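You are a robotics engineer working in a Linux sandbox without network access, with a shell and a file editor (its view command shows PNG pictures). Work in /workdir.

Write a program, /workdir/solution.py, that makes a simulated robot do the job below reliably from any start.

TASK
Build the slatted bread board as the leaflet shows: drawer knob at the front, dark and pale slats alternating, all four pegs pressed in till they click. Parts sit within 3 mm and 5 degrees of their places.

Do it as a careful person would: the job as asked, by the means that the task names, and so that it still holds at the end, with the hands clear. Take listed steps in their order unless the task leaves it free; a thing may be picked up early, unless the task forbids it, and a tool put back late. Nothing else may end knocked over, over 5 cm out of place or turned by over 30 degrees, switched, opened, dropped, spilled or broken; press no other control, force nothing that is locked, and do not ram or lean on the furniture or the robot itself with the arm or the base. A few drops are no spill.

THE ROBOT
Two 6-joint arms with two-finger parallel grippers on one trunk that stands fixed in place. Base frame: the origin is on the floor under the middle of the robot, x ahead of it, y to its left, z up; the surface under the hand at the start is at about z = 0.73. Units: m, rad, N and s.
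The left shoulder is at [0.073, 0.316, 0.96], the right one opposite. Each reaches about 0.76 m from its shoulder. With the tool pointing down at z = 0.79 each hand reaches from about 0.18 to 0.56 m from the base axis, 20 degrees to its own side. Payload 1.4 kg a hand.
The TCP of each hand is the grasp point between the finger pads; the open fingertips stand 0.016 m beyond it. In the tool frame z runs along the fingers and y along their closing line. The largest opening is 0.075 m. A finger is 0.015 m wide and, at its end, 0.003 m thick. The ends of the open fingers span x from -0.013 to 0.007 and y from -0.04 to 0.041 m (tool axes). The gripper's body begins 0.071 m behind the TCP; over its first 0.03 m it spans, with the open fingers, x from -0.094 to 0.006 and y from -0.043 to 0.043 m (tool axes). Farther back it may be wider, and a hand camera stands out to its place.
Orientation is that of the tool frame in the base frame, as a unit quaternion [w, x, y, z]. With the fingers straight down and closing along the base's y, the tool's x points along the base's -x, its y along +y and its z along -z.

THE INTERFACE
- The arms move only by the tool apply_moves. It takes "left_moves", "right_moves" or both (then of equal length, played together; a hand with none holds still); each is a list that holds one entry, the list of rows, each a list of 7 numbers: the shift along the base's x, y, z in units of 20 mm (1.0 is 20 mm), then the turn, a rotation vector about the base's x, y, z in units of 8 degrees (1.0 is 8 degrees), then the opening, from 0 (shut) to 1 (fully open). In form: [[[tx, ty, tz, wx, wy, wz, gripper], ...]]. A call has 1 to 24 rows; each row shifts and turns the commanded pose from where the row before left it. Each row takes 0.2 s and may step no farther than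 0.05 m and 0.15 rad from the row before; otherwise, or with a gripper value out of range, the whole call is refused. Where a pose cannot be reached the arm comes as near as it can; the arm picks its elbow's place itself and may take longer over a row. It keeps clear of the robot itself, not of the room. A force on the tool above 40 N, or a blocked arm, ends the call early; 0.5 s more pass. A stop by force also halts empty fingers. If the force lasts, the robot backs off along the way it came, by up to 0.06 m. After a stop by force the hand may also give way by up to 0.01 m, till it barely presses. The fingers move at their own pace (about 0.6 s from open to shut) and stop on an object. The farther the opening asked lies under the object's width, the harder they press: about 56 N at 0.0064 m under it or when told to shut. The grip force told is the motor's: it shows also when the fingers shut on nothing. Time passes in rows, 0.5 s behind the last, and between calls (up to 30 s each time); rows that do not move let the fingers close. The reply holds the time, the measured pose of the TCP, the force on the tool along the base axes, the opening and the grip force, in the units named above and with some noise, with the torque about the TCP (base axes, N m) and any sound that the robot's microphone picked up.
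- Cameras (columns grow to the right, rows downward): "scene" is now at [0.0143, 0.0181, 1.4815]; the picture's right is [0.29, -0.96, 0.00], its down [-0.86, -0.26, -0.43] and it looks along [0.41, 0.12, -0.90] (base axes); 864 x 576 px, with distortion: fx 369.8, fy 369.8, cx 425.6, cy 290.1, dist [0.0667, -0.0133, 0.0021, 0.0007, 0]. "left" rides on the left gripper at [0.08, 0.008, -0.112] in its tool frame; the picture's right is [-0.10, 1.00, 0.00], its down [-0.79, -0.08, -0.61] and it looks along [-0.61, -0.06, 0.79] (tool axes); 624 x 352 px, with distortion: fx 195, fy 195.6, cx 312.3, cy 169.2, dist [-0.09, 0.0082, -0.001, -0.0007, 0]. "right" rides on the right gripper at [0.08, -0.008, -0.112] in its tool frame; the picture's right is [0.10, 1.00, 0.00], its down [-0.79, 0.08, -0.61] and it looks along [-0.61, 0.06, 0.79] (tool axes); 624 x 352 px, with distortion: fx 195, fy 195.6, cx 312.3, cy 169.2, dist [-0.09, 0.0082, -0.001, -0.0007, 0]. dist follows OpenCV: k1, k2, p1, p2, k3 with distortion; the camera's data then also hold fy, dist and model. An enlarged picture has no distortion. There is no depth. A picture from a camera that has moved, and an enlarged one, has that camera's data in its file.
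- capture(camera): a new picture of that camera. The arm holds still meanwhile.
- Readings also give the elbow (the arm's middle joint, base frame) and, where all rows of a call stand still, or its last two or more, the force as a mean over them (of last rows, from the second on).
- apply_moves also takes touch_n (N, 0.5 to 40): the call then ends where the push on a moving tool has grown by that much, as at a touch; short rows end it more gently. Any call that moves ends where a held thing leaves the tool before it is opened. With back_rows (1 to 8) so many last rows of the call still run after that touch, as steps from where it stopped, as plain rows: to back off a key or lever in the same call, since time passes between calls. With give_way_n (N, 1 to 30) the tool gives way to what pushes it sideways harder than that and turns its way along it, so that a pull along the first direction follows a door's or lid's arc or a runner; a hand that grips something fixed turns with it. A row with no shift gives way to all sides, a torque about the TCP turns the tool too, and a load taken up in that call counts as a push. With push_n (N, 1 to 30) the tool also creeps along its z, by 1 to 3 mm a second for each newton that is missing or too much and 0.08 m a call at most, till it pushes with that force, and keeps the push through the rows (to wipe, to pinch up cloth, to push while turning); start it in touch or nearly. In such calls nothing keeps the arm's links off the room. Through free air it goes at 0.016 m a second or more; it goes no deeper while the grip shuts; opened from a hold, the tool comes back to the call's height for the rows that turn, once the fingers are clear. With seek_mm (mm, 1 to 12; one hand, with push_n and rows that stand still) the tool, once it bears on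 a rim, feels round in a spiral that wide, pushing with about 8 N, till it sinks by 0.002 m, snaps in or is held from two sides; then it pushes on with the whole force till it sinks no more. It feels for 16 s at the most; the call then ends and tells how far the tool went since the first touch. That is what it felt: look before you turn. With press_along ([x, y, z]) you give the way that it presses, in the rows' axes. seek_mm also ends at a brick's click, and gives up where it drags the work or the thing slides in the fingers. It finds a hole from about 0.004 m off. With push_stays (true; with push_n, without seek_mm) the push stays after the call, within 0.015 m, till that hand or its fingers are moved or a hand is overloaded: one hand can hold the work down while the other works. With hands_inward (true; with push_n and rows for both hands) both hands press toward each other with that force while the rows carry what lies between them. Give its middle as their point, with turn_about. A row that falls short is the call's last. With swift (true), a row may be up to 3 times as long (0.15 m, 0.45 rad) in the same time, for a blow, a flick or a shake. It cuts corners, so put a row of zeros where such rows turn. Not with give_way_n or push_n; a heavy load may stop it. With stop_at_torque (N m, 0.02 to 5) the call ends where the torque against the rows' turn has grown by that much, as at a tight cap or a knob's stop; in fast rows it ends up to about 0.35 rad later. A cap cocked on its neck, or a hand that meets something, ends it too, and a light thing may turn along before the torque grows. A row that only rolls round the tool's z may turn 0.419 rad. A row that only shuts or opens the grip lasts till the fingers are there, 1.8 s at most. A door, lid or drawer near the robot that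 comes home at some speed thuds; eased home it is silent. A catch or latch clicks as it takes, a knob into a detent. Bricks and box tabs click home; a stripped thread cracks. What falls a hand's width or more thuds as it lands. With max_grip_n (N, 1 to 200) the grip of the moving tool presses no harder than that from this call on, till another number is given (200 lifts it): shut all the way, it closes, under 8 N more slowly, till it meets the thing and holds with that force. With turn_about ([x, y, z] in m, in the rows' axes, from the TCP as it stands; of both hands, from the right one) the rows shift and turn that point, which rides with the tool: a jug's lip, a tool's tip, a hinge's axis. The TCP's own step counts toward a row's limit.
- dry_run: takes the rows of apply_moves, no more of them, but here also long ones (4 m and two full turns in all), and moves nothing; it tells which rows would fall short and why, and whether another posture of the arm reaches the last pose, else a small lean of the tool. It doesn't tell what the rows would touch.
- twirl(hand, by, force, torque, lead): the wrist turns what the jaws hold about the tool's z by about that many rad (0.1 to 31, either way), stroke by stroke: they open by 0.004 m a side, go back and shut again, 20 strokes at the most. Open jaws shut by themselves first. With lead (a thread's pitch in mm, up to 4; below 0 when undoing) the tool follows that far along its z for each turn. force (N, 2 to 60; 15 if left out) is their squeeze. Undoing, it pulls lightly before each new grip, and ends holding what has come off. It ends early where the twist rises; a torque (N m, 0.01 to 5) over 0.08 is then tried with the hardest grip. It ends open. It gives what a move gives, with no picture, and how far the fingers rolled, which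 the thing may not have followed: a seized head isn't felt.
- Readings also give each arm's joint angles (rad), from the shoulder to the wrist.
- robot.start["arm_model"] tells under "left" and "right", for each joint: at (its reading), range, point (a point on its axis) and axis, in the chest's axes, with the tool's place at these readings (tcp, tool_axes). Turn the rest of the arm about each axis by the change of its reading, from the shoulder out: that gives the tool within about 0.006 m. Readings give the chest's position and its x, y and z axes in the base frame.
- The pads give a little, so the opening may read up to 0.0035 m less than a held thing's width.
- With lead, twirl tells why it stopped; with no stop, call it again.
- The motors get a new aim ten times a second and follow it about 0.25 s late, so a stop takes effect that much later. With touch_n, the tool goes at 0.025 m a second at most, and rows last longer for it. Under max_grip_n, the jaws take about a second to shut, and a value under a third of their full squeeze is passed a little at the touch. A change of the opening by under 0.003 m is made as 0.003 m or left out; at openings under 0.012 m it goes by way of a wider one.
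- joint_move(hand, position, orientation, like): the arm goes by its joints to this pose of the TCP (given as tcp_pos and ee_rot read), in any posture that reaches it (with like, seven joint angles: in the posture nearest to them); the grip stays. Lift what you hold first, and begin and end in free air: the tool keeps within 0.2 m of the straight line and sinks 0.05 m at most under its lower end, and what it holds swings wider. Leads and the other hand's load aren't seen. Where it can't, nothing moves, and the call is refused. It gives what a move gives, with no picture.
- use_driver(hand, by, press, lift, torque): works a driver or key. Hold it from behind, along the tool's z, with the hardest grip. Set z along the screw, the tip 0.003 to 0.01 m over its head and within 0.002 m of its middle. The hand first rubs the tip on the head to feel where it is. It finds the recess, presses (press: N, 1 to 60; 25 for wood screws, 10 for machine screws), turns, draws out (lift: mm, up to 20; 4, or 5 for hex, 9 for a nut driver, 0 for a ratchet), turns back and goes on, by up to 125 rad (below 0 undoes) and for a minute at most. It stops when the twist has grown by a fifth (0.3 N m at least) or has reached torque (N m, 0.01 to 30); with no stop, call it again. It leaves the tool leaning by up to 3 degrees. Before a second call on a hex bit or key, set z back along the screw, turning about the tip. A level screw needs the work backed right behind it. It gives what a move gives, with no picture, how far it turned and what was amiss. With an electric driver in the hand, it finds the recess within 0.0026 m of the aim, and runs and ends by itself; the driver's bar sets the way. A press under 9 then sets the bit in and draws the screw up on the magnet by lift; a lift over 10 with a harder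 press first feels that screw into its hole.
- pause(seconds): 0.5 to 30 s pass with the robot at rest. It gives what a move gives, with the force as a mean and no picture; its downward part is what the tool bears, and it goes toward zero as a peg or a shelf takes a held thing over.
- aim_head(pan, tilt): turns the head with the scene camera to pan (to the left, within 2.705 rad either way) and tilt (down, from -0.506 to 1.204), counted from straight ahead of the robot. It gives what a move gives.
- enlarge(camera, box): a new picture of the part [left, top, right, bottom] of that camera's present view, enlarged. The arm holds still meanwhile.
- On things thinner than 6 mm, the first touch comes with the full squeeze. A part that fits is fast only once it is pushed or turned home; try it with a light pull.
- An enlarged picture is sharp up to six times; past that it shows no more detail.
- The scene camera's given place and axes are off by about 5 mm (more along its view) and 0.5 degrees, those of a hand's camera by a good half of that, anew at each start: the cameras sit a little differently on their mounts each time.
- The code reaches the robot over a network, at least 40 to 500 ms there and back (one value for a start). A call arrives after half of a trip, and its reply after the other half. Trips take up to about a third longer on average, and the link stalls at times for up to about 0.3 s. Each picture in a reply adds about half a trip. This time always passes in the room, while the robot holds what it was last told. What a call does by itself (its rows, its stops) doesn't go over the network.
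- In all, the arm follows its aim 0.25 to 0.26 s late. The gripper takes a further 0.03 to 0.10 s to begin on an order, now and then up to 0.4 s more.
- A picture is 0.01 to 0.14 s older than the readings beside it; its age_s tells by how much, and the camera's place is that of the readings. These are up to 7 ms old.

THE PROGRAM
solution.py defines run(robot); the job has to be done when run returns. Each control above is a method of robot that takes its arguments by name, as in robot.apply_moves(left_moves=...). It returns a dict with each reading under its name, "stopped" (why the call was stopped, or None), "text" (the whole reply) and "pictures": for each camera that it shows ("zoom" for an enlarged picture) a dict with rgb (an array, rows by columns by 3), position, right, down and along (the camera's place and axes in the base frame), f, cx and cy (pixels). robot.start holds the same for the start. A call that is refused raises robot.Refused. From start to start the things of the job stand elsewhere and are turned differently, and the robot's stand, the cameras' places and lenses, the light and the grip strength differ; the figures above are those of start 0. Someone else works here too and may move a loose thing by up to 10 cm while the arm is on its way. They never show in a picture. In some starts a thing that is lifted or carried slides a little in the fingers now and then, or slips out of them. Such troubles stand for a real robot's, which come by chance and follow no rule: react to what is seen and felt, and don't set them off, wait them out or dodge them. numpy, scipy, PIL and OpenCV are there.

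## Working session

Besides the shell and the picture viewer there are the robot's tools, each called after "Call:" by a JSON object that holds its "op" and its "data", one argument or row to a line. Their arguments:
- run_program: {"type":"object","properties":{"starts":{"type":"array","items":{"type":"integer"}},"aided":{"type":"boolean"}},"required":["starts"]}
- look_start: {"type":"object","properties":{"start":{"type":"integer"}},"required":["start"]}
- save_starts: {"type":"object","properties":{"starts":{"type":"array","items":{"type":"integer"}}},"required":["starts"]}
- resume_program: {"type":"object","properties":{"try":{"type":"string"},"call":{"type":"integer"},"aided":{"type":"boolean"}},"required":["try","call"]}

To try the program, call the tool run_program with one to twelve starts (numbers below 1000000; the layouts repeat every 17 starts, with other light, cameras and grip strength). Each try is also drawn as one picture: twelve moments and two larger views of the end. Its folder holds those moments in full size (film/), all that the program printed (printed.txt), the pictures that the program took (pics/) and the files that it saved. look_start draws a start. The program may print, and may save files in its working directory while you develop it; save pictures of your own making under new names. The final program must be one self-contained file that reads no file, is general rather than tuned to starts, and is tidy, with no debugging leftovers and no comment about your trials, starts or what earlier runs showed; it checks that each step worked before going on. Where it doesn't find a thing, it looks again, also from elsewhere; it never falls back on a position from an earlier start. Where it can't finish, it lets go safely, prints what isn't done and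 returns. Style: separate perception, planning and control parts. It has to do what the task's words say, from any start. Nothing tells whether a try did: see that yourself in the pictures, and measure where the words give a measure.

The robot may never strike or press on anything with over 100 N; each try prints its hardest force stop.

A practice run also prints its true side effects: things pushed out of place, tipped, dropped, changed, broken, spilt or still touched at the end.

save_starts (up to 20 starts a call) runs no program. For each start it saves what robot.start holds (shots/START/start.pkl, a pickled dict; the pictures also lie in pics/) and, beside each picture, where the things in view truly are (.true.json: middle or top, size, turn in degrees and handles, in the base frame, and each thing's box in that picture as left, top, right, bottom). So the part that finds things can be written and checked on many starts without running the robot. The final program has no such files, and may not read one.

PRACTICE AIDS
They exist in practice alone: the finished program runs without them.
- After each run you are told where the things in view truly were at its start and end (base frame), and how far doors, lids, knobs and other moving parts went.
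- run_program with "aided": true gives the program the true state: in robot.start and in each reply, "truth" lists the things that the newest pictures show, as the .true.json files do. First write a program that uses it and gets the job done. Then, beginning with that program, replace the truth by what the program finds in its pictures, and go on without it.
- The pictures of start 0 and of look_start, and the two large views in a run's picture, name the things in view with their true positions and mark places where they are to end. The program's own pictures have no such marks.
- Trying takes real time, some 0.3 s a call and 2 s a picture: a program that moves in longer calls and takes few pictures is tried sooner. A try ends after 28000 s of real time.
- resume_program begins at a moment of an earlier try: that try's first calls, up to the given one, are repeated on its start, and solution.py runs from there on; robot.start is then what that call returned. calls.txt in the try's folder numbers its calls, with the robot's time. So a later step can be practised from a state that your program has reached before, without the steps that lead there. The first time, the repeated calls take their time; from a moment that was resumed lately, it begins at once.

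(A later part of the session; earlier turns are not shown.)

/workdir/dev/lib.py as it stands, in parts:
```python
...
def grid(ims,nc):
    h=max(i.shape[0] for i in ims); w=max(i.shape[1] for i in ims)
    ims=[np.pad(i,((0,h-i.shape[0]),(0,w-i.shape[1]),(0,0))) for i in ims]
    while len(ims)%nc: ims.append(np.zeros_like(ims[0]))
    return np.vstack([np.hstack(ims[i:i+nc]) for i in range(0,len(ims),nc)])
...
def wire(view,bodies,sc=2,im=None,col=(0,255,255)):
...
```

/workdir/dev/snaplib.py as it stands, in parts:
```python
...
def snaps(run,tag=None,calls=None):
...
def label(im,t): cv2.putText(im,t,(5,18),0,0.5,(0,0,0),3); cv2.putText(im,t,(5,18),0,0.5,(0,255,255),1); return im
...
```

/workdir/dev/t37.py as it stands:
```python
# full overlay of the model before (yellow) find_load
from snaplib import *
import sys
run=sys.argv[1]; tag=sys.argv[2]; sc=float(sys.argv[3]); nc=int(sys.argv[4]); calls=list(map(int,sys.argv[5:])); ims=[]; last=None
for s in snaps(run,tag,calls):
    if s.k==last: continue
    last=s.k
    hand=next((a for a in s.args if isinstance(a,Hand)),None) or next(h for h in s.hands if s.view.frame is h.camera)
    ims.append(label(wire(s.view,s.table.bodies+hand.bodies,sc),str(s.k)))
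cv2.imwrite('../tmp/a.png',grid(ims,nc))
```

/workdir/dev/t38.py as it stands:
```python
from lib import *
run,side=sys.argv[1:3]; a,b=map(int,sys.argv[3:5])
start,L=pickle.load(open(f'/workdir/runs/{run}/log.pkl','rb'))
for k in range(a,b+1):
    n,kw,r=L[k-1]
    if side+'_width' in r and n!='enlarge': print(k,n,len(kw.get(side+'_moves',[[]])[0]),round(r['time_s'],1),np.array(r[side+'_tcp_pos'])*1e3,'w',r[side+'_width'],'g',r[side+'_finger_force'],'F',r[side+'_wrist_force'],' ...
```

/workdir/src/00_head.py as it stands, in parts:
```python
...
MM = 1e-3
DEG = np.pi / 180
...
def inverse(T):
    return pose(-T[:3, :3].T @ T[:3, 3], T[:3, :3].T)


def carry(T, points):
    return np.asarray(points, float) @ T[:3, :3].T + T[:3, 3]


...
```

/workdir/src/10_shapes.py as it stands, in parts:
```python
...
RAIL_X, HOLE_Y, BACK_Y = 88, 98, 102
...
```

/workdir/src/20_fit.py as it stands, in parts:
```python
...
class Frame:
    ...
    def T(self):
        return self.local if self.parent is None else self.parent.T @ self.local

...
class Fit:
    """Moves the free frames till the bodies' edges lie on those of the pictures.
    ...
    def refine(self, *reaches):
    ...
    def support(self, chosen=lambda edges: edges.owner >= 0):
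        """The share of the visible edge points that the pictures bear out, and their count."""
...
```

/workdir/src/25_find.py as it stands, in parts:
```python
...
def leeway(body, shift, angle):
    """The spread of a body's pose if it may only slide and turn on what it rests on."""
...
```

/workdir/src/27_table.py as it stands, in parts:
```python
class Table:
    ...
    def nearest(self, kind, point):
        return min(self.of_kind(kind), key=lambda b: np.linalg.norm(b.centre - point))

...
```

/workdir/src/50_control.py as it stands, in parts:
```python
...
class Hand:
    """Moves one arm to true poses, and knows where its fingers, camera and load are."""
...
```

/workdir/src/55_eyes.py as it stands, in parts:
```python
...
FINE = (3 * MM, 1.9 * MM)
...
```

```bash
cd /workdir; for s in 2 4; do sed -n '/MOVE.*peg/,$p' runs/009_start$s/notes.txt | grep -v -E "^\S+ \S+ (seen|check)" | cut -c1-130 | head -60; done; cat runs/003_start0/printed.txt | head -30 | cut -c1-200
```

```text
404 677 MOVE back right peg left 0.94 0 False
411 688 shut 14.20 [ 0.4 -0.  -0.  -0.1  0.  -0. ]
413 690 held 0.81 26 [-0.7 -0.1  0.2  0.1 -0.2 -0. ]
415 695 held 0.88 26 [ 0.2 -0.   0.1  0.   0.  -0. ]
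418 698 held 0.84 55 [-0.1  0.1  0.3 -0.1 -0.2  0. ]
420 700 aimed [ 0.2 -0.4  0.4]
421 701 gate [ 0.7  0.  -1. ]
422 705 gate [ 1.3 -0.8 -2.7]
423 707 home [ 1.7 -1.1  3.5]
426 710 peg z 16.00
426 710 MOVE back left peg left 0.00 0 False
432 719 shut 14.60 [-0.   0.2  0.2  0.2  0.3 -0.1]
434 721 held 0.89 27 [-0.7 -0.   0.5 -0.3 -0.9  0. ]
436 724 held 0.89 27 [-0.1 -0.   0.2 -0.  -0.2  0. ]
439 727 held 0.84 61 [-0.5  0.1  0.3 -0.   0.1  0. ]
441 730 aimed [ 0.6  0.  -0.3]
442 732 gate [ 0.1 -0.6 -2.8]
443 734 home [ 0.6 -1.   2.2]
446 737 peg z 15.63
446 737 MOVE front right peg left 2.66 0 False
452 748 SETBACK something holds the left hand back
458 751 board 0.82 [ 0.3 -0.4  0.   0.  -0.  -0.2]
458 751 gone peg [ 0.5 48. ] [501.1 -51.4 777.3]
458 751 gone peg [ 0.6 47. ] [494.5 126.6 776.9]
458 751 found holder [513.3 130.5 745. ] 0.00 [ 0.   0.  57.3]
458 751 found peg [513.3 130.5 761. ] 0.00 [ 0.   0.  57.3]
458 751 found holder [520.1 -53.6 745. ] 0.00 [ 0.   0.  57.3]
458 751 found peg [520.1 -53.6 761. ] 0.00 [ 0.   0.  57.3]
458 751 found holder [416.1 223.8 753. ] -0.00 [ 0.   0.  57.3]
458 751 found holder [346.  222.7 753. ] -0.00 [ 0.  -0.  57.3]
458 751 MOVE back right peg right 0.31 0 False
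460 758 SETBACK the peg isn't where it was
355 647 MOVE back right peg left 0.08 0 False
361 659 shut 14.50 [ 0.3 -0.4 -0.4  0.1  0.2 -0.1]
363 661 held 0.73 26 [-0.8  0.1  0.5 -0.1 -0.8  0. ]
365 666 held 0.88 24 [-0.  -0.1  0.1  0.  -0.1 -0. ]
367 668 held 0.83 58 [-0.3 -0.   0.1 -0.2  0.   0. ]
370 673 aimed [ 0.  -0.4 -0.3]
371 675 gate [-0.2 -0.4 -1.8]
372 678 gate [-1.2 -0.3 -3.6]
373 681 home [-0.7 -1.3  3.7]
376 684 peg z 16.00
376 684 MOVE back left peg left 0.00 0 False
382 695 shut 14.50 [ 0.8 -0.1 -0.4 -0.1 -0.  -0.1]
384 697 held 0.88 26 [-0.4 -0.1  0.6 -0.1 -1.1  0. ]
386 701 held 0.92 26 [-0.2 -0.1  0.1  0.  -0.1 -0. ]
388 704 held 0.81 59 [-0.6  0.   0.1 -0.   0.3  0. ]
390 707 aimed [-0.3  0.3 -1.1]
391 709 gate [-0.5  0.5 -1.4]
392 712 gate [-0.2  0.  -1. ]
393 716 gate [-0.   0.1 -1.3]
394 719 gate [ 0.4  1.4 -1. ]
398 723 held 0.81 58 [-0.2 -0.   0.2 -0.   0.1  0. ]
400 726 aimed [-0.3 -0.2  0.5]
401 728 gate [ 0.1  0.  -1.7]
402 731 gate [ 0.2 -0.3 -1.7]
403 735 gate [ 0.4 -0.4 -1.8]
404 738 gate [ 0.7 -0.7 -4.5]
405 741 home [29.5 -4.6 11.8]
405 741 SETBACK the peg didn't go right in
[{'name': 'bread board base', 'centre': [0.461, 0.191, 0.741], 'size': [0.2, 0.22, 0.022], 'yaw': -89.0, 'tilt': 0, 'foot_top_z': [0.73, 0.752]}, {'name': 'notched rail', 'centre': [0.347, -0.002, 0.7
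time_s: 3.3
left_tcp_pos: [0.1984, 0.584, 1.0005]
left_ee_rot: [-0.003, 0.0, 1.0, 0.006]
left_wrist_force: [0.1, 1.4, 0.2]
left_torque: [0.01, -0.01, 0.01]
left_width: 0.075
left_finger_force: 0.1
left_joint angles: [-0.995, 0.25, 0.0, 1.464, 1.422, 1.581, -0.995]
left_elbow: [0.106, 0.3711, 1.216]
right_tcp_pos: [0.2112, -0.4264, 0.9929]
right_ee_rot: [-0.017, -0.016, 1.0, 0.002]
right_wrist_force: [0.0, 1.6, 0.0]
right_torque: [0.0, 0.01, 0.02]
right_width: 0.075
right_finger_force: 0.0
right_joint angles: [-0.56, -0.126, 0.0, 1.899, 1.4, 1.585, -0.593]
right_elbow: [0.049, -0.2932, 1.222]
left joints allow a turn about the tool's z of: [1.047, -3.142]
right joints allow a turn about the tool's z of: [2.967, -1.396]
the right forearm leant on something, up to 37 N
chest position: [-0.0001, -0.0001, 0.96]
chest axes: [[1.0, -0.0001, 0.0], [0.0001, 1.0, -0.0001], [0.0, 0.0001, 1.0]]
head pan, tilt: [0.291, 1.124]
hardest press of base, trunk or arm so far: 36 N
stops so far: 1
stopped in row 14 (right hand): the arm was blocked (forearm on something outside); the commanded pose is now the measured one
dict_keys(['stopped', 'text', 'time_s', 'left_tcp_pos', 'left_ee_rot', 'left_wrist_force', 'left_torque', 'left_width', 'left_finger_force', 'left_joint angles', 'left_elbow', 'right_tcp_pos', 'right_
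dict_keys([])
taken
```

```bash
cd /workdir/dev; cat > t40.py <<'EOF'
from snaplib import *
ims=[]
S=list(snaps('010_start11','find_part find_load is_below let_go route goal_for pass_gate way_in'))
last=None
for s in S:
    if s.k<464 or s.k==last or s.view is last: continue
    hand=s.hands[1]
    if s.view.frame is not hand.camera or not hand.load: continue
    if s.tag!='find_load': continue
    last=s.k
    base=s.table.base; peg=hand.load; kp=s.table.nearest('keeper',peg.centre); rail=s.table.nearest('rail',peg.centre)
    f=Fit([s.view],s.table.bodies+hand.bodies,{kp:leeway(kp,2,1),rail:leeway(rail,0.01,0.01),base:leeway(base,1,0.3)},[kp,base,rail]).refine(4*MM,*FINE)
    hole=carry(kp.local,[(0,HOLE_Y*MM,0),(0,-HOLE_Y*MM,0)]); hole=hole[hole[:,1].argmax()]
    tip=(inverse(base.T)@peg.T)
    print(s.k,'keeper hole',hole/MM-(88,98,0),'tip',tip[:3,3]/MM-(88,98,0),'tilt',tip[:2,2]/DEG,'cam',carry(inverse(base.T),hand.camera.T[:3,3])/MM-(88,98,0),f.support())
    if s.k in(470,488,509): 
        ims+=[label(wire(s.view,s.table.bodies+hand.bodies,2)[100:600,400:850],str(s.k))]
        ims+=[(255*(cv2.resize(s.view.rgb[:,:,::-1],None,fx=2,fy=2,interpolation=cv2.INTER_CUBIC)/255.)**0.6).astype(np.uint8)[100:600,400:850]]
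cv2.imwrite('../tmp/a.png',grid(ims[::2]+ims[1::2],3))
EOF
python3 t40.py
```

```text
bash:  4730 Killed                     python3 t40.py
```

View /workdir/tmp/a.png

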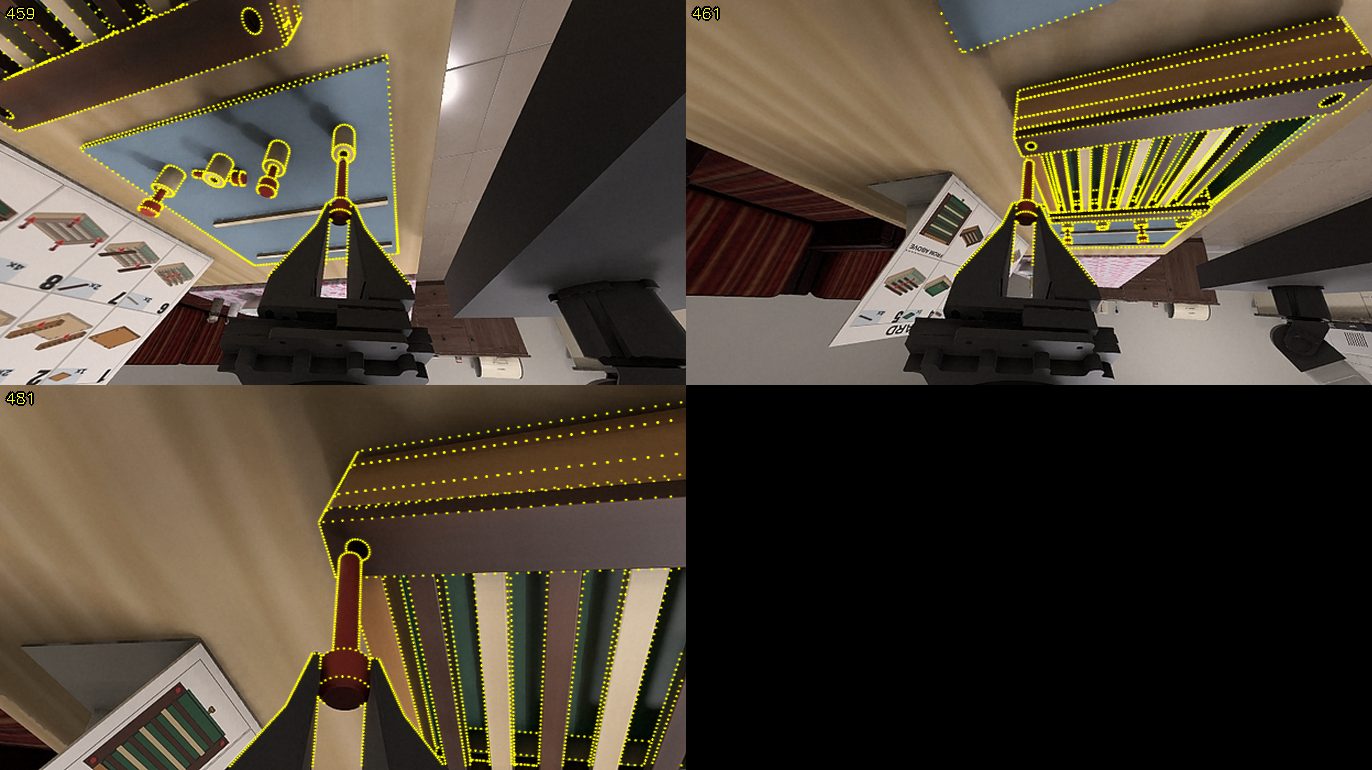

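```bash
cd /workdir/dev; free -m | head -2; sed -i "s/^S=list(snaps.*/S=snaps('010_start11','find_load',range(464,540))/" t40.py; python3 t40.py
```

```text
               total        used        free      shared  buff/cache   available
Mem:            3984         270        3801          13          73        3714
464 keeper hole [-2.69 -0.32 47.99] tip [-3.11 -0.23 61.17] tilt [13.05 -4.7 ] cam [138.92 -45.69 175.97] (np.float64(0.7192982456140351), 171)
470 keeper hole [-0.36 -1.77 47.99] tip [-1.89 -0.49 51.4 ] tilt [-0.36 -0.55] cam [109.21 -36.92 199.2 ] (np.float64(0.8047337278106509), 169)
479 keeper hole [ 1.15 -0.96 47.98] tip [-0.21  0.61 73.45] tilt [ -4.98 -12.9 ] cam [ 99.2  -67.55 218.62] (np.float64(0.8115183246073299), 191)
481 keeper hole [ 2.63 -1.58 47.97] tip [ 2.77 -0.32 62.68] tilt [ -5.52 -13.25] cam [ 99.97 -71.82 207.83] (np.float64(0.8980891719745223), 157)
488 keeper hole [ 5.26 -0.17 47.97] tip [ 4.74  0.81 52.69] tilt [-0.61 -0.52] cam [115.75 -36.84 200.47] (np.float64(0.9050632911392406), 158)
499 keeper hole [ 2.45 -0.47 47.98] tip [ 2.68 -3.73 75.84] tilt [-12.44   5.33] cam [ 80.36 -25.2  246.59] (np.float64(0.7351351351351352), 185)
501 keeper hole [ 4.76 -0.72 47.97] tip [ 7.41 -3.44 61.41] tilt [-12.67   5.4 ] cam [ 82.68 -28.57 232.98] (np.float64(0.8529411764705882), 170)
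509 keeper hole [ 6.93 -0.18 47.97] tip [ 5.52 -0.05 52.31] tilt [-0.61 -0.12] cam [117.03 -36.46 200.52] (np.float64(0.8838709677419355), 155)
520 keeper hole [ 3.16 -2.22 47.98] tip [ 6.76 -3.1  75.84] tilt [ 5.4 12.8] cam [132.61 -10.32 216.83] (np.float64(0.7954545454545454), 176)
522 keeper hole [ 5.76 -3.68 47.97] tip [ 6.12 -6.43 59.98] tilt [ 5.48 12.72] cam [131.74 -14.47 201.3 ] (np.float64(0.8693181818181818), 176)
529 keeper hole [ 4.69 -2.73 47.96] tip [ 2.38 -1.54 53.  ] tilt [-0.13 -0.11] cam [115.18 -38.9  200.47] (np.float64(0.9166666666666666), 156)
```

View /workdir/tmp/a.png

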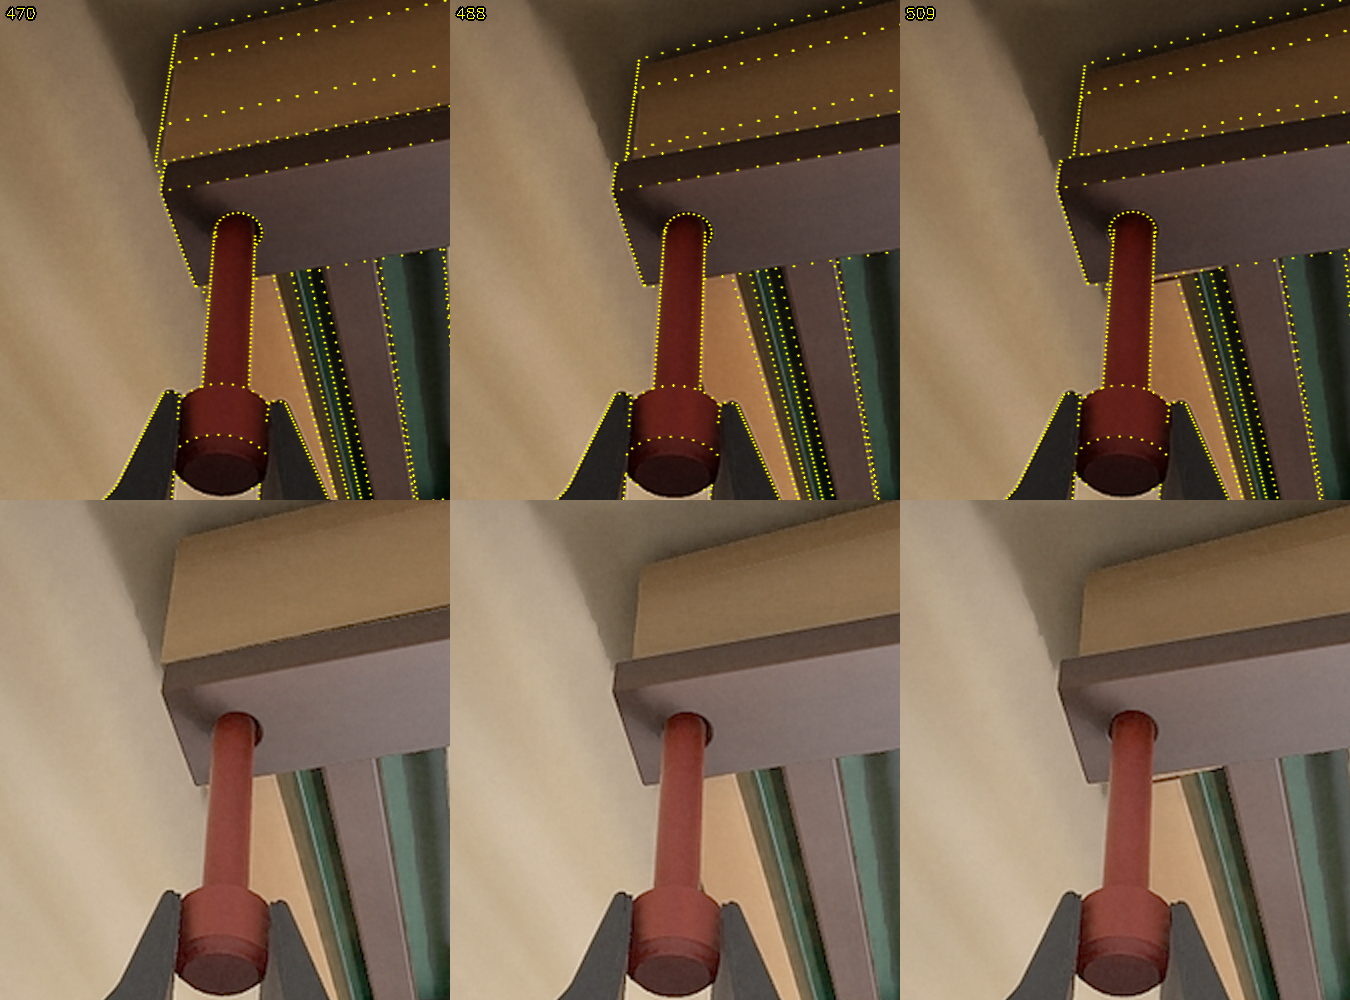

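```bash
cd /workdir; for r in runs/009_* runs/010_*; do awk -v r=$(basename $r) '/MOVE/{m=$4" "$5" "$6; n=0} / held /{n++; if(n<=3 && ($4<0.6)) print r,m,"#"n,$0} /slipped/{print r,m,$0}' $r/notes.txt; done | cut -c1-150
```

```text
009_start10 drawer left 0.04 153 263 SETBACK the drawer slipped out of the fingers
009_start10 dark slat 7 #2 246 424 held 0.56 18 [ 0.3  0.   0.   0.  -0.1  0. ]
009_start10 dark slat 7 #3 248 427 held 0.50 18 [-0.2  0.1  0.1  0.  -0.   0. ]
009_start13 right rail right 22 39 SETBACK the rail slipped out of the fingers
009_start2 left rail left #2 77 138 held 0.49 97 [ 0.7  0.1 -0.2  0.  -0.   0. ]
009_start2 back rail left #2 112 197 held 0.56 43 [ 0.4  0.6 -0.2  0.1  0.5  0.2]
009_start2 back rail left #3 114 200 held 0.56 61 [-0.2 -0.1  0.1 -0.1  0.2 -0.2]
009_start5 back rail left #2 101 190 held 0.47 36 [ 0.   0.1  0.1  0.  -0.2  0.1]
009_start5 back rail left #3 101 190 held 0.51 35 [-0.6 -0.   1.2  0.1 -0.7  0.2]
009_start5 drawer right 0.04 #3 144 266 held 0.49 89 [ 0.7 -0.6 -0.   0.1  0.  -0. ]
010_start1 right rail right #2 25 51 held 0.13 [  0.1 109. ] [-2.   0.2 -0.1  0.1  0.4  0.1]
010_start1 right rail right #3 25 51 held 0.27 [  0.3 110. ] [-1.  -1.1  0.2 -0.4  9.8  0.1]
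010_start11 left rail left #1 44 67 held 0.41 [  0.7 111. ] [ 0.2 -0.2  0.1 -0.2 -0.   0. ]
010_start11 left rail left #2 44 67 held 0.44 [  0.7 109. ] [ 0.  -0.2  0.4 -0.2 -0.2  0.1]
010_start11 right rail right 65 100 SETBACK the rail slipped out of the fingers
010_start11 back rail left #2 136 215 held 0.59 [ 0.6 34. ] [-0.8  0.3 -0.5  0.1  0.7  0.2]
010_start11 drawer right 0.71 211 319 SETBACK the drawer slipped out of the fingers
010_start14 right rail left #2 46 81 held 0.53 [ 0.7 97. ] [ 0.1 -0.1 -0.1  0.   0.1 -0.1]
010_start14 dark slat 5 #3 238 380 held 0.40 [ 0.7 28. ] [ 0.  -0.1 -0.2 -0.   0.   0. ]
010_start15 back rail left #2 104 156 held 0.58 [ 0.6 53. ] [ 0.4  0.3 -0.5  0.1 -0.1  0.2]
010_start16 dark slat 5 #3 217 340 held 0.40 [ 0.8 35. ] [ 0.  -0.   0.1 -0.  -0.1  0. ]
010_start3 right rail right #2 25 43 held 0.56 [  0.7 103. ] [-0.2  0.1  0.2  0.  -0.2  0. ]
010_start3 back rail left #3 103 166 held 0.55 [ 0.5 73. ] [-0.4 -0.1 -0.1 -0.1 -0.3 -0.1]
010_start3 back rail left #1 156 241 held 0.44 [ 0.6 42. ] [-0.5 -0.2 -0.3 -0.4  0.1 -0.4]
010_start3 back rail left #2 156 241 held 0.53 [ 0.6 44. ] [ 2.7 -0.1 -2.1 -0.1 -0.2 -0.6]
010_start6 right rail right 65 99 SETBACK the rail slipped out of the fingers
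010_start6 right rail right #1 81 131 held 0.53 [  0.8 125. ] [ 1.  -0.1 -0.2  0.3 -0.   0.3]
010_start6 right rail right #2 81 131 held 0.53 [  0.9 126. ] [ 1.  -0.1 -0.2  0.2 -0.   0.3]
010_start7 drawer right 0.29 #1 138 265 held 0.52 [  0.5 101. ] [-0.7 -0.4  0.7  0.2  0.5  0.2]
010_start7 dark slat 7 #3 172 326 held 0.15 [ 0.8 23. ] [-0.1 -0.  -0.  -0.  -0.1  0. ]
010_start7 dark slat 5 #3 204 392 held 0.40 [ 0.8 25. ] [-0. -0. -0. -0. -0. -0.]
010_start8 left rail right #1 62 104 held 0.49 [ 0.5 63. ] [-2.5 -0.4 -1.3 -0.2  1.1 -0.6]
010_start9 back rail left #2 111 168 held 0.48 [ 0.8 18. ] [-1.7  0.1 -0.   0.  -0.2  0.1]
010_start9 back rail left #2 208 306 held 0.50 [ 0.6 38. ] [-0.1 -0.  -0.1 -0.   0.   0. ]
```

```bash
cd /workdir; sed -n '24,58p' runs/010_start6/notes.txt | cut -c1-130; cd dev; python3 t38.py 010_start6 left 100 112 | cut -c1-170;  python3 t38.py 010_start6 right 100 112 | cut -c1-170; python3 t38.py 010_start9 left 42 61 | cut -c1-170
```

```text
65 99 STOP stopped in row 6 (right hand): the held thing left the tool; the commanded pose is now the
65 99 SETBACK the rail slipped out of the fingers
71 104 board 0.77 [ 0.5 -1.1  0.   0.   0.  -0. ]
71 104 check rail 0.73 [-0.5  0.2  0.1]
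71 104 gone rail [  0.2 440. ] [455.3 -21.6 803.5]
71 104 found rail [452.1 -20.8 761.1] 44.08 [-0.  -0.  57.3]
71 104 MOVE right rail right 1.15 0 False w 24.00 p 10.00
73 122 seen rail 0.95 [  0.9 149. ] [ 0.3 -0.1 -0.  -0.  -0.  -0. ]
75 124 seen rail 0.94 [  0.9 160. ] [-0.  -0.1 -0.   0.  -0.  -0. ]
79 129 shut 23.80 [-0.1  0.9 -1.4 -0.3 -0.  -0.1]
81 131 held 0.53 [  0.8 125. ] [ 1.  -0.1 -0.2  0.3 -0.   0.3]
81 131 held 0.53 [  0.9 126. ] [ 1.  -0.1 -0.2  0.2 -0.   0.3]
83 134 seen base 0.95 [  0.9 237. ] [-0.2  0.3 -0.   0.   0.  -0.1]
83 134 held 0.69 [  0.8 128. ] [-0.  -0.  -0.1  0.   0.1 -0. ]
86 137 seen base 0.92 [  0.9 273. ] [-0.3  0.   0.   0.   0.   0. ]
86 137 held 0.72 [  0.8 148. ] [ 0.  -0.  -0.1  0.   0.1 -0. ]
88 139 aimed [ 0.4  0.2  0.1  0.4 -0.1  0.3]
89 141 felt [ 0.   0.3 -0.5 -0.1 -0.4 -0.3]
90 141 gate 2.50 [ 0.2  0.   0.2  0.2 -0.1  0.3  0.2  0.   0.2]
94 148 board 0.80 [ 0.8 -0.4  0.   0.   0.   0.2]
94 148 check rail 0.76 [-0.3 -0.1  0.2]
94 148 DRAG left 0.36 [  -6.  -108.    -0.    -0.    -0.    -0.3]
96 152 seen base 0.91 [  0.9 324. ] [-0.3  0.2  0.  -0.   0.  -0. ]
98 154 seen base 0.93 [  0.9 316. ] [-0.1  0.2  0.  -0.  -0.   0. ]
100 158 shut 23.80 [-0.7 -0.5  1.1  0.2  0.3  0.3]
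101 161 slid [ 9.2 21.7  2.1  4.3 -1.5 -0. ]
102 162 slid [ 5.   3.5  3.6  4.9 -2.5  0.1]
107 170 board 0.16 [0. 0. 0. 0. 0. 0.]
107 170 SETBACK a part isn't in its place
111 170 board 0.25 [0. 0. 0. 0. 0. 0.]
111 170 SETBACK the board wasn't found
115 170 board 0.22 [0. 0. 0. 0. 0. 0.]
115 170 SETBACK the board wasn't found
119 170 board 0.23 [0. 0. 0. 0. 0. 0.]
119 170 SETBACK the board wasn't found
100 apply_moves 1 157.6 [448.   98.7 771. ] w 0.0238 g 58.0 F [1.2, -0.4, 1.4] T [-0.03, 0.1, 0.02]  
101 apply_moves 14 161.0 [359.7  98.7 768.5] w 0.0238 g 58.2 F [1.4, 0.1, 0.8] T [-0.07, -0.08, 0.0]  
102 apply_moves 3 162.2 [341.3 104.1 768.3] w 0.0238 g 58.0 F [5.4, -2.5, 0.0] T [-0.06, -0.01, 0.02]  
103 apply_moves 4 163.6 [343.6 102.  772.8] w 0.0238 g 57.6 F [-3.6, 2.6, -0.4] T [0.0, 0.11, 0.01]  
104 apply_moves 1 164.6 [344.  100.9 773.3] w 0.0357 g 0.1 F [-1.4, 1.1, 1.0] T [-0.01, -0.02, 0.03]  
105 apply_moves 4 166.1 [345.  101.8 816.5] w 0.0357 g 0.1 F [-0.9, 0.4, -1.3] T [0.03, -0.01, 0.04]  
106 apply_moves 15 169.7 [ 299.2  415.7 1162.5] w 0.0357 g 0.1 F [0.4, -0.7, -1.5] T [0.0, -0.02, 0.04]  
100 apply_moves 0 157.6 [ 328.4 -299.9 1162.7] w 0.0297 g 0.1 F [0.0, -0.1, 0.9] T [0.01, -0.06, -0.02]  
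101 apply_moves 0 161.0 [ 328.4 -299.9 1162.7] w 0.0297 g 0.0 F [0.5, -0.1, -0.7] T [0.01, -0.05, 0.01]  
102 apply_moves 0 162.2 [ 328.4 -299.9 1162.7] w 0.0297 g 0.0 F [0.1, 0.2, 1.4] T [-0.01, 0.01, -0.04]  
103 apply_moves 0 163.6 [ 328.4 -299.9 1162.7] w 0.0297 g 0.0 F [-0.4, 0.1, 0.4] T [-0.01, -0.01, -0.02]  
104 apply_moves 0 164.6 [ 328.3 -299.9 1162.7] w 0.0297 g 0.1 F [0.1, -0.2, 0.7] T [-0.05, -0.02, -0.05]  
105 apply_moves 0 166.1 [ 328.3 -299.9 1162.7] w 0.0297 g 0.1 F [-0.1, 0.6, -0.1] T [0.04, 0.01, -0.02]  
106 apply_moves 0 169.7 [ 328.3 -299.9 1162.7] w 0.0297 g 0.1 F [0.2, 0.0, 0.3] T [0.0, 0.0, -0.04]  
43 apply_moves 13 68.3 [ 293.7 -138.5  813. ] w 0.044 g 0.0 F [-1.4, 4.3, 0.8] T [0.02, 0.12, -0.04]  REACH
45 apply_moves 4 70.0 [ 293.4 -138.8  812.7] w 0.044 g 0.1 F [-1.0, 2.3, 1.3] T [-0.02, 0.11, -0.05]  REACH
47 apply_moves 5 71.6 [ 293.4 -138.8  812.9] w 0.044 g 0.1 F [-1.2, 1.5, 2.0] T [0.01, 0.2, -0.05]  REACH
48 apply_moves 5 72.5 [ 293.4 -138.8  812.9] w 0.044 g 0.2 F [-0.9, 2.2, 1.0] T [0.0, 0.18, -0.07]  REACH
49 apply_moves 4 73.9 [ 294.3 -139.3  846.6] w 0.044 g 0.0 F [0.0, -0.3, -0.6] T [-0.04, -0.01, -0.01]  
50 apply_moves 19 78.4 [ 300.2  415.4 1163.4] w 0.044 g 0.0 F [-0.8, -0.7, -1.4] T [0.0, -0.01, 0.02]  
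55 apply_moves 21 85.5 [ 297.8 -173.6  817.1] w 0.044 g 0.1 F [2.4, -4.0, 0.4] T [0.0, 0.04, -0.04]  
57 apply_moves 3 87.4 [ 297.1 -174.2  796.1] w 0.044 g 0.1 F [1.5, -3.5, -1.1] T [0.02, -0.01, 0.03]  
59 apply_moves 3 88.9 [ 296.5 -174.6  794.5] w 0.044 g 0.1 F [-1.6, 4.0, 0.1] T [0.0, 0.09, 0.01]  REACH
60 apply_moves 3 90.0 [ 296.5 -174.6  794.6] w 0.044 g 0.1 F [-1.0, 3.3, 1.9] T [-0.05, 0.21, -0.05]  REACH
61 apply_moves 4 91.5 [ 296.8 -174.1  825.4] w 0.044 g 0.0 F [1.3, 1.5, -1.3] T [0.02, 0.01, 0.04]  
```

```bash
cd /workdir/dev; cat > t41.py <<'EOF'
from lib import *
import re
for run in sorted(os.listdir('../runs')):
    if run<'008' or not os.path.exists(f'../runs/{run}/log.pkl'): continue
    start,L=pickle.load(open(f'/workdir/runs/{run}/log.pkl','rb'))
    last=-9
    for k,(n,kw,r) in enumerate(L,1):
        ls=[l for l in r['text'].split('\n') if 'reach' in l]
        if ls:
            side='left' if 'left_moves' in kw else 'right'
            if k-last>4: print(run,k,side,np.array(r[side+'_tcp_pos']),np.array(r[side+'_joint angles']),'elbow',np.array(r[side+'_elbow']),'\n     ',ls[0][:200])
            last=k
EOF
python3 t41.py
```

```text
009_start2 447 left [0.25 0.24 0.85] [-0.38 -0.21  0.    2.85  0.44  0.98  1.69] elbow [0.03 0.29 1.22] 
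      left hand out of reach, approached as far as the arm can: row 20 (row 20: the arm would meet the robot's body; short by 0.011 m and 0.0 rad)
009_start4 305 right [ 0.59 -0.09  0.78] [0.23 1.44 0.   0.34 1.25 1.32 1.76] elbow [ 0.33 -0.23  0.99] 
      right hand out of reach, approached as far as the arm can: row 3 (row 3: the arm can't take that pose from this posture; short by 0.006 m and 0.0 rad)
010_start8 28 left [ 0.31 -0.17  0.8 ] [1.15 0.99 0.   1.08 0.77 2.04 0.94] elbow [0.16 0.08 1.11] 
      left hand out of reach, approached as far as the arm can: row 1 (row 1: the arm would meet the robot's body; short by 0.005 m and 0.0 rad)
010_start8 36 left [ 0.3  -0.15  0.81] [1.17 0.96 0.   1.09 0.89 2.08 1.02] elbow [0.15 0.08 1.11] 
      left hand out of reach, approached as far as the arm can: row 20 (row 20: the arm would meet the robot's body; short by 0.01 m and 0.017 rad)
010_start9 43 left [ 0.29 -0.14  0.81] [1.15 0.79 0.   1.41 0.62 1.99 1.02] elbow [0.14 0.11 1.15] 
      left hand out of reach, approached as far as the arm can: row 11 (row 11: the arm would meet the robot's body; short by 0.012 m and 0.052 rad)
010_start9 59 left [ 0.3  -0.17  0.79] [1.15 1.05 0.   0.97 0.9  1.93 1.14] elbow [0.16 0.07 1.09] 
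      left hand out of reach, approached as far as the arm can: row 1 (row 1: the arm would meet the robot's body; short by 0.003 m and 0.0 rad)
```

```bash
cd /workdir/dev; cat > t42.py <<'EOF'
from lib import *
rows=[]
for run in sorted(os.listdir('../runs')):
    if run<'006' or not os.path.exists(f'../runs/{run}/log.pkl'): continue
    start,L=pickle.load(open(f'/workdir/runs/{run}/log.pkl','rb'))
    for k,(n,kw,r) in enumerate(L,1):
        if n!='apply_moves': continue
        side='left' if 'left_moves' in kw else 'right'
        e=np.array(r[side+'_elbow']); q=r[side+'_joint angles']
        rows.append((np.hypot(e[0],e[1]),e*1e3,side,q[0],q[1],"body" in r['text'] and 'meet' in r['text'],run,k))
rows.sort(key=lambda r:r[0])
for r in rows[:60:2]: print(round(r[0]*1e3),*r[1:])
h=Hand(type('R',(),{'start':start})(),'left'); K=h.model.kinematics; print(K.foot,K.links,K.low,K.high)
EOF
python3 t42.py
```

```text
Traceback (most recent call last):
  File "/workdir/dev/t42.py", line 5, in <module>
    start,L=pickle.load(open(f'/workdir/runs/{run}/log.pkl','rb'))
    ^^^^^^^
ValueError: too many values to unpack (expected 2)
```

```bash
cd /workdir/dev; sed -i "s/run<'006'/run<'008'/" t42.py; python3 t42.py
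```

```text
173 [ 152.    82.1 1111. ] left 1.173 0.96 True 010_start8 36
173 [ 152.    82.1 1111. ] left 1.173 0.96 True 010_start8 40
174 [ 154.1   80.2 1106.2] left 1.166 0.984 False 010_start8 30
176 [ 156.   81. 1108.] left 1.159 0.977 False 010_start8 24
176 [ 156.9   79.9 1105.1] left 1.154 0.991 True 010_start8 29
179 [ 162.9   73.2 1090.9] left 1.147 1.049 False 010_start9 57
179 [ 162.9   73.2 1090.9] left 1.147 1.054 True 010_start9 60
179 [ 161.9   76.1 1097.1] left 1.145 1.025 False 010_start9 55
180 [ 156.   -89.1 1117.8] right 1.141 0.929 False 010_start16 43
181 [ 152.8  -96.2 1126.9] right 1.141 0.888 False 010_start16 45
181 [ 152.9  -97.  1129.2] right 1.141 0.876 False 010_start16 39
181 [ 161.8  -81.9 1103.9] right 1.133 0.991 False 008_start7 151
182 [ 145.   109.8 1145.1] left 1.15 0.796 True 010_start9 47
182 [ 145.  110. 1145.] left 1.15 0.794 True 010_start9 43
182 [ 160.   -87.1 1112.1] right 1.133 0.956 False 008_start7 146
182 [ 160.   -87.1 1112.1] right 1.131 0.956 False 008_start7 148
183 [ 162.1  -84.  1107.1] right 1.131 0.979 False 009_start4 131
183 [ 160.   -88.  1114.1] right 1.129 0.948 False 009_start4 133
183 [ 162.1  -85.  1108.8] right 1.129 0.97 False 008_start7 149
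184 [ 161.2  -87.9 1113.1] right 1.126 0.951 False 008_start7 142
184 [ 161.   -89.  1113.9] right 1.126 0.948 False 008_start7 143
184 [ 162.   -88.  1112.1] right 1.122 0.956 False 008_start7 140
185 [ 156. -100. 1131.] right 1.122 0.867 False 009_start4 127
186 [ 165.9  -83.  1103.9] right 1.115 0.995 False 010_start7 153
186 [ 155.9 -101.1 1131. ] right 1.122 0.864 False 009_start4 126
186 [ 167.1  -81.9 1101.8] right 1.115 1.004 False 010_start7 148
186 [ 167.1  -81.9 1101.8] right 1.114 1.004 False 010_start7 151
186 [ 170.    76.  1088.9] left 1.114 1.058 False 010_start9 73
187 [ 155.  -103.9 1135. ] right 1.117 0.848 False 009_start4 121
187 [ 167.1  -83.1 1103. ] right 1.114 0.998 False 010_start7 156
[0.06 0.3  0.96] [0.02 0.26 0.25 0.07] [-3.02 -1.54 -0.21 -1.3  -1.54 -2.06] [2.58 2.06 2.81 1.78 1.54 2.06]
```

```bash
cd /workdir; awk '$1>=366 && $1<=396' runs/010_start16/notes.txt | cut -c1-130; awk '$1>=176 && $1<=224' runs/010_start11/notes.txt | cut -c1-130; cd dev; python3 t38.py 010_start16 right 370 384 | cut -c1-150; python3 t37.py 010_start16 "find_load find_part" 1.1 2 371 373 377 379 >/dev/null; cp ../tmp/a.png ../tmp/b.png;  python3 t37.py 010_start11 "find_load find_part" 1.1 2 178 180 206 210
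```

```text
366 586 board 0.85 [-0.3 -0.8  0.   0.   0.  -0.1]
366 586 check drawer 0.69 [ 0.2  0.1 -0. ]
366 586 check pale 1.00 [-0.1 -0.5  0.1]
366 586 check pale 1.00 [ 0.3 -0.8 -0.1]
366 586 check pale 1.00 [ 0.2 -0.5 -0. ]
366 586 MOVE right keeper right 0.21 0 False w 24.00 p 0.00
368 591 seen keeper 0.69 [  0.7 107. ] [ 0.4  0.   0.  -0.  -0.  -0. ]
370 593 seen keeper 0.64 [ 0.6 73. ] [ 0.2  0.1  0.  -0.  -0.  -0.2]
372 596 shut 23.10 [ 0.3 -0.6  0.5  0.  -0.  -0.1]
374 597 held 0.88 [ 0.9 43. ] [-0.7 -0.2  0.   0.   0.3 -0.2]
376 602 seen base 0.92 [  0.9 573. ] [-0.4  0.2 -0.   0.   0.  -0. ]
376 602 held 0.68 [ 0.7 38. ] [ 0.4 -0.  -0.1 -0.  -0.1 -0.1]
378 604 seen base 0.88 [  0.9 675. ] [-0.7  0.3 -0.   0.  -0.  -0.1]
378 604 held 0.66 [ 0.7 58. ] [-0.  -0.1 -0.7 -0.   0.1  0. ]
378 604 held 0.88 [ 0.9 57. ] [ 0.4 -0.6 -5.5  0.  -1.9  0.3]
381 608 aimed [-1.  -0.1  3.9 -1.  -1.   3.4]
382 609 felt [-1.7 -0.3  5.  -1.7 -0.7  3.6]
383 609 gate 4.00 [-1.7  0.7  6.2 -1.7  0.7  6.3 -1.7  0.7  6.3]
386 612 seen base 0.91 [  0.9 515. ] [ 0.8  0.3 -0.  -0.  -0.   0. ]
386 612 held 0.92 [ 0.9 37. ] [ 0.5  0.1  0.2  0.  -0.1  0.2]
389 615 seen base 0.89 [  0.9 690. ] [ 0.5 -0.2 -0.  -0.  -0.   0. ]
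389 615 held 0.94 [ 0.9 50. ] [-0.1  0.1  0.3  0.  -0.3  0.1]
392 619 aimed [-0.3  2.5  3.4 -0.2  2.5  2.7]
393 620 felt [-0.9  2.3  4.2 -0.9  2.3  2.6]
394 620 gate 4.30 [-0.6  3.4  6.  -0.6  3.4  5.6 -0.6  3.4  5.6]
176 268 board 0.75 [ 0.4 -0.6  0.   0.   0.  -0.1]
176 268 check back 1.00 [ 0.1  0.  -0. ]
176 268 MOVE drawer right 0.04 0 False w 6.00 p 0.00
178 273 seen drawer 0.84 [  0.8 146. ] [-1.5  1.  -0.  -0.  -0.  -0.5]
180 274 seen drawer 0.83 [  0.8 168. ] [ 0.1  0.2 -0.   0.  -0.   0.1]
182 277 shut 8.60 [ 1.3 -1.2 -0.6  0.2  0.  -0.1]
182 277 SETBACK the fingers missed the drawer
189 284 board 0.78 [-0.9  0.2 -0.  -0.   0.   0.1]
189 284 MOVE drawer right 0.36 0 False w 6.00 p 0.00
191 290 seen drawer 0.76 [  0.8 127. ] [-2.1  0.  -0.  -0.  -0.  -1.1]
193 292 seen drawer 0.72 [  0.7 119. ] [ 0.5  0.2 -0.   0.  -0.   0.5]
195 295 shut 8.60 [-0.4 -0.8  0.1 -0.   0.1 -0.1]
195 295 SETBACK the fingers missed the drawer
202 302 board 0.77 [ 0. -0. -0. -0.  0.  0.]
202 302 MOVE drawer right 0.71 0 False w 6.00 p 10.00
204 308 seen drawer 0.82 [  0.8 119. ] [ 0.   0.3  0.   0.   0.  -0.3]
206 310 seen drawer 0.78 [  0.8 125. ] [-0.1  0.1  0.  -0.   0.  -0.1]
208 312 shut 8.30 [ 0.8 -0.6 -0.7  0.2  0.2  0. ]
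210 314 held 0.89 [ 0.9 92. ] [ 0.9  0.3 -0.2 -1.4 -0.1 -0. ]
211 319 STOP stopped in row 19 (right hand): the held thing left the tool; the commanded pose is now th
211 319 SETBACK the drawer slipped out of the fingers
217 323 board 0.78 [-0.1  0.  -0.  -0.   0.  -0. ]
217 323 gone drawer [  0.1 514. ] [ 329.  -242.2  811.2]
217 323 found drawer [ 318.5 -269.8  755. ] -164.29 [ 0.  -0.  57.3]
217 323 MOVE drawer right 0.04 0 False w 6.00 p 0.00
219 331 seen drawer 0.94 [  0.9 151. ] [-0.1  0.3 -0.  -0.  -0.  -0. ]
221 333 seen drawer 0.93 [  0.9 157. ] [ 0.3  0.3 -0.   0.  -0.  -0. ]
224 336 shut 8.30 [-0.  -0.9  0.4  0.3  0.1 -0.2]
371 apply_moves 3 594.6 [ 490.8 -200.6  759.4] w 0.0378 g 0.1 F [3.7, 0.9, -1.9] T [-0.03, 0.02, 0.01]  
372 apply_moves 1 595.6 [ 491.3 -200.6  760.3] w 0.0231 g 49.5 F [-0.9, -0.4, -0.3] T [-0.03, 0.01, 0.03]  
373 apply_moves 6 597.4 [ 492.7 -201.   804. ] w 0.0231 g 51.0 F [-2.6, -0.1, -1.1] T [0.02, 0.01, -0.01]  
375 apply_moves 17 602.1 [352.4  33.2 813.9] w 0.0231 g 50.5 F [0.7, 0.9, 0.4] T [-0.01, 0.06, 0.0]  
377 apply_moves 3 604.5 [350.7  37.8 800.6] w 0.0231 g 49.7 F [0.6, -0.5, 0.3] T [-0.03, 0.0, 0.04]  
379 apply_moves 3 606.8 [351.3  38.4 795.8] w 0.0231 g 49.8 F [1.8, 0.9, 8.3] T [-0.04, -0.4, 0.02]  
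380 apply_moves 1 607.6 [351.1  38.4 795. ] w 0.0231 g 49.6 F [-1.7, -1.8, 10.8] T [-0.06, -0.36, -0.11]  
381 apply_moves 1 608.4 [350.7  38.8 794.7] w 0.0231 g 49.7 F [-2.8, -2.5, 12.4] T [-0.04, -0.41, -0.04]  
382 apply_moves 2 609.4 [350.1  38.8 794. ] w 0.0231 g 49.9 F [0.2, -1.6, 16.9] T [-0.13, -0.45, 0.01]  
384 apply_moves 2 611.0 [350.9  39.3 796.1] w 0.0231 g 49.5 F [-4.8, -5.1, 3.3] T [0.02, -0.26, -0.09]  Traceback (most recent call last):
  File "/workdir/dev/t37.py", line 10, in <module>
    cv2.imwrite('../tmp/a.png',grid(ims,nc))
                               ~~~~^^^^^^^^
  File "/workdir/dev/lib.py", line 13, in grid
    h=max(i.shape[0] for i in ims); w=max(i.shape[1] for i in ims)
ValueError: max() iterable argument is empty
```

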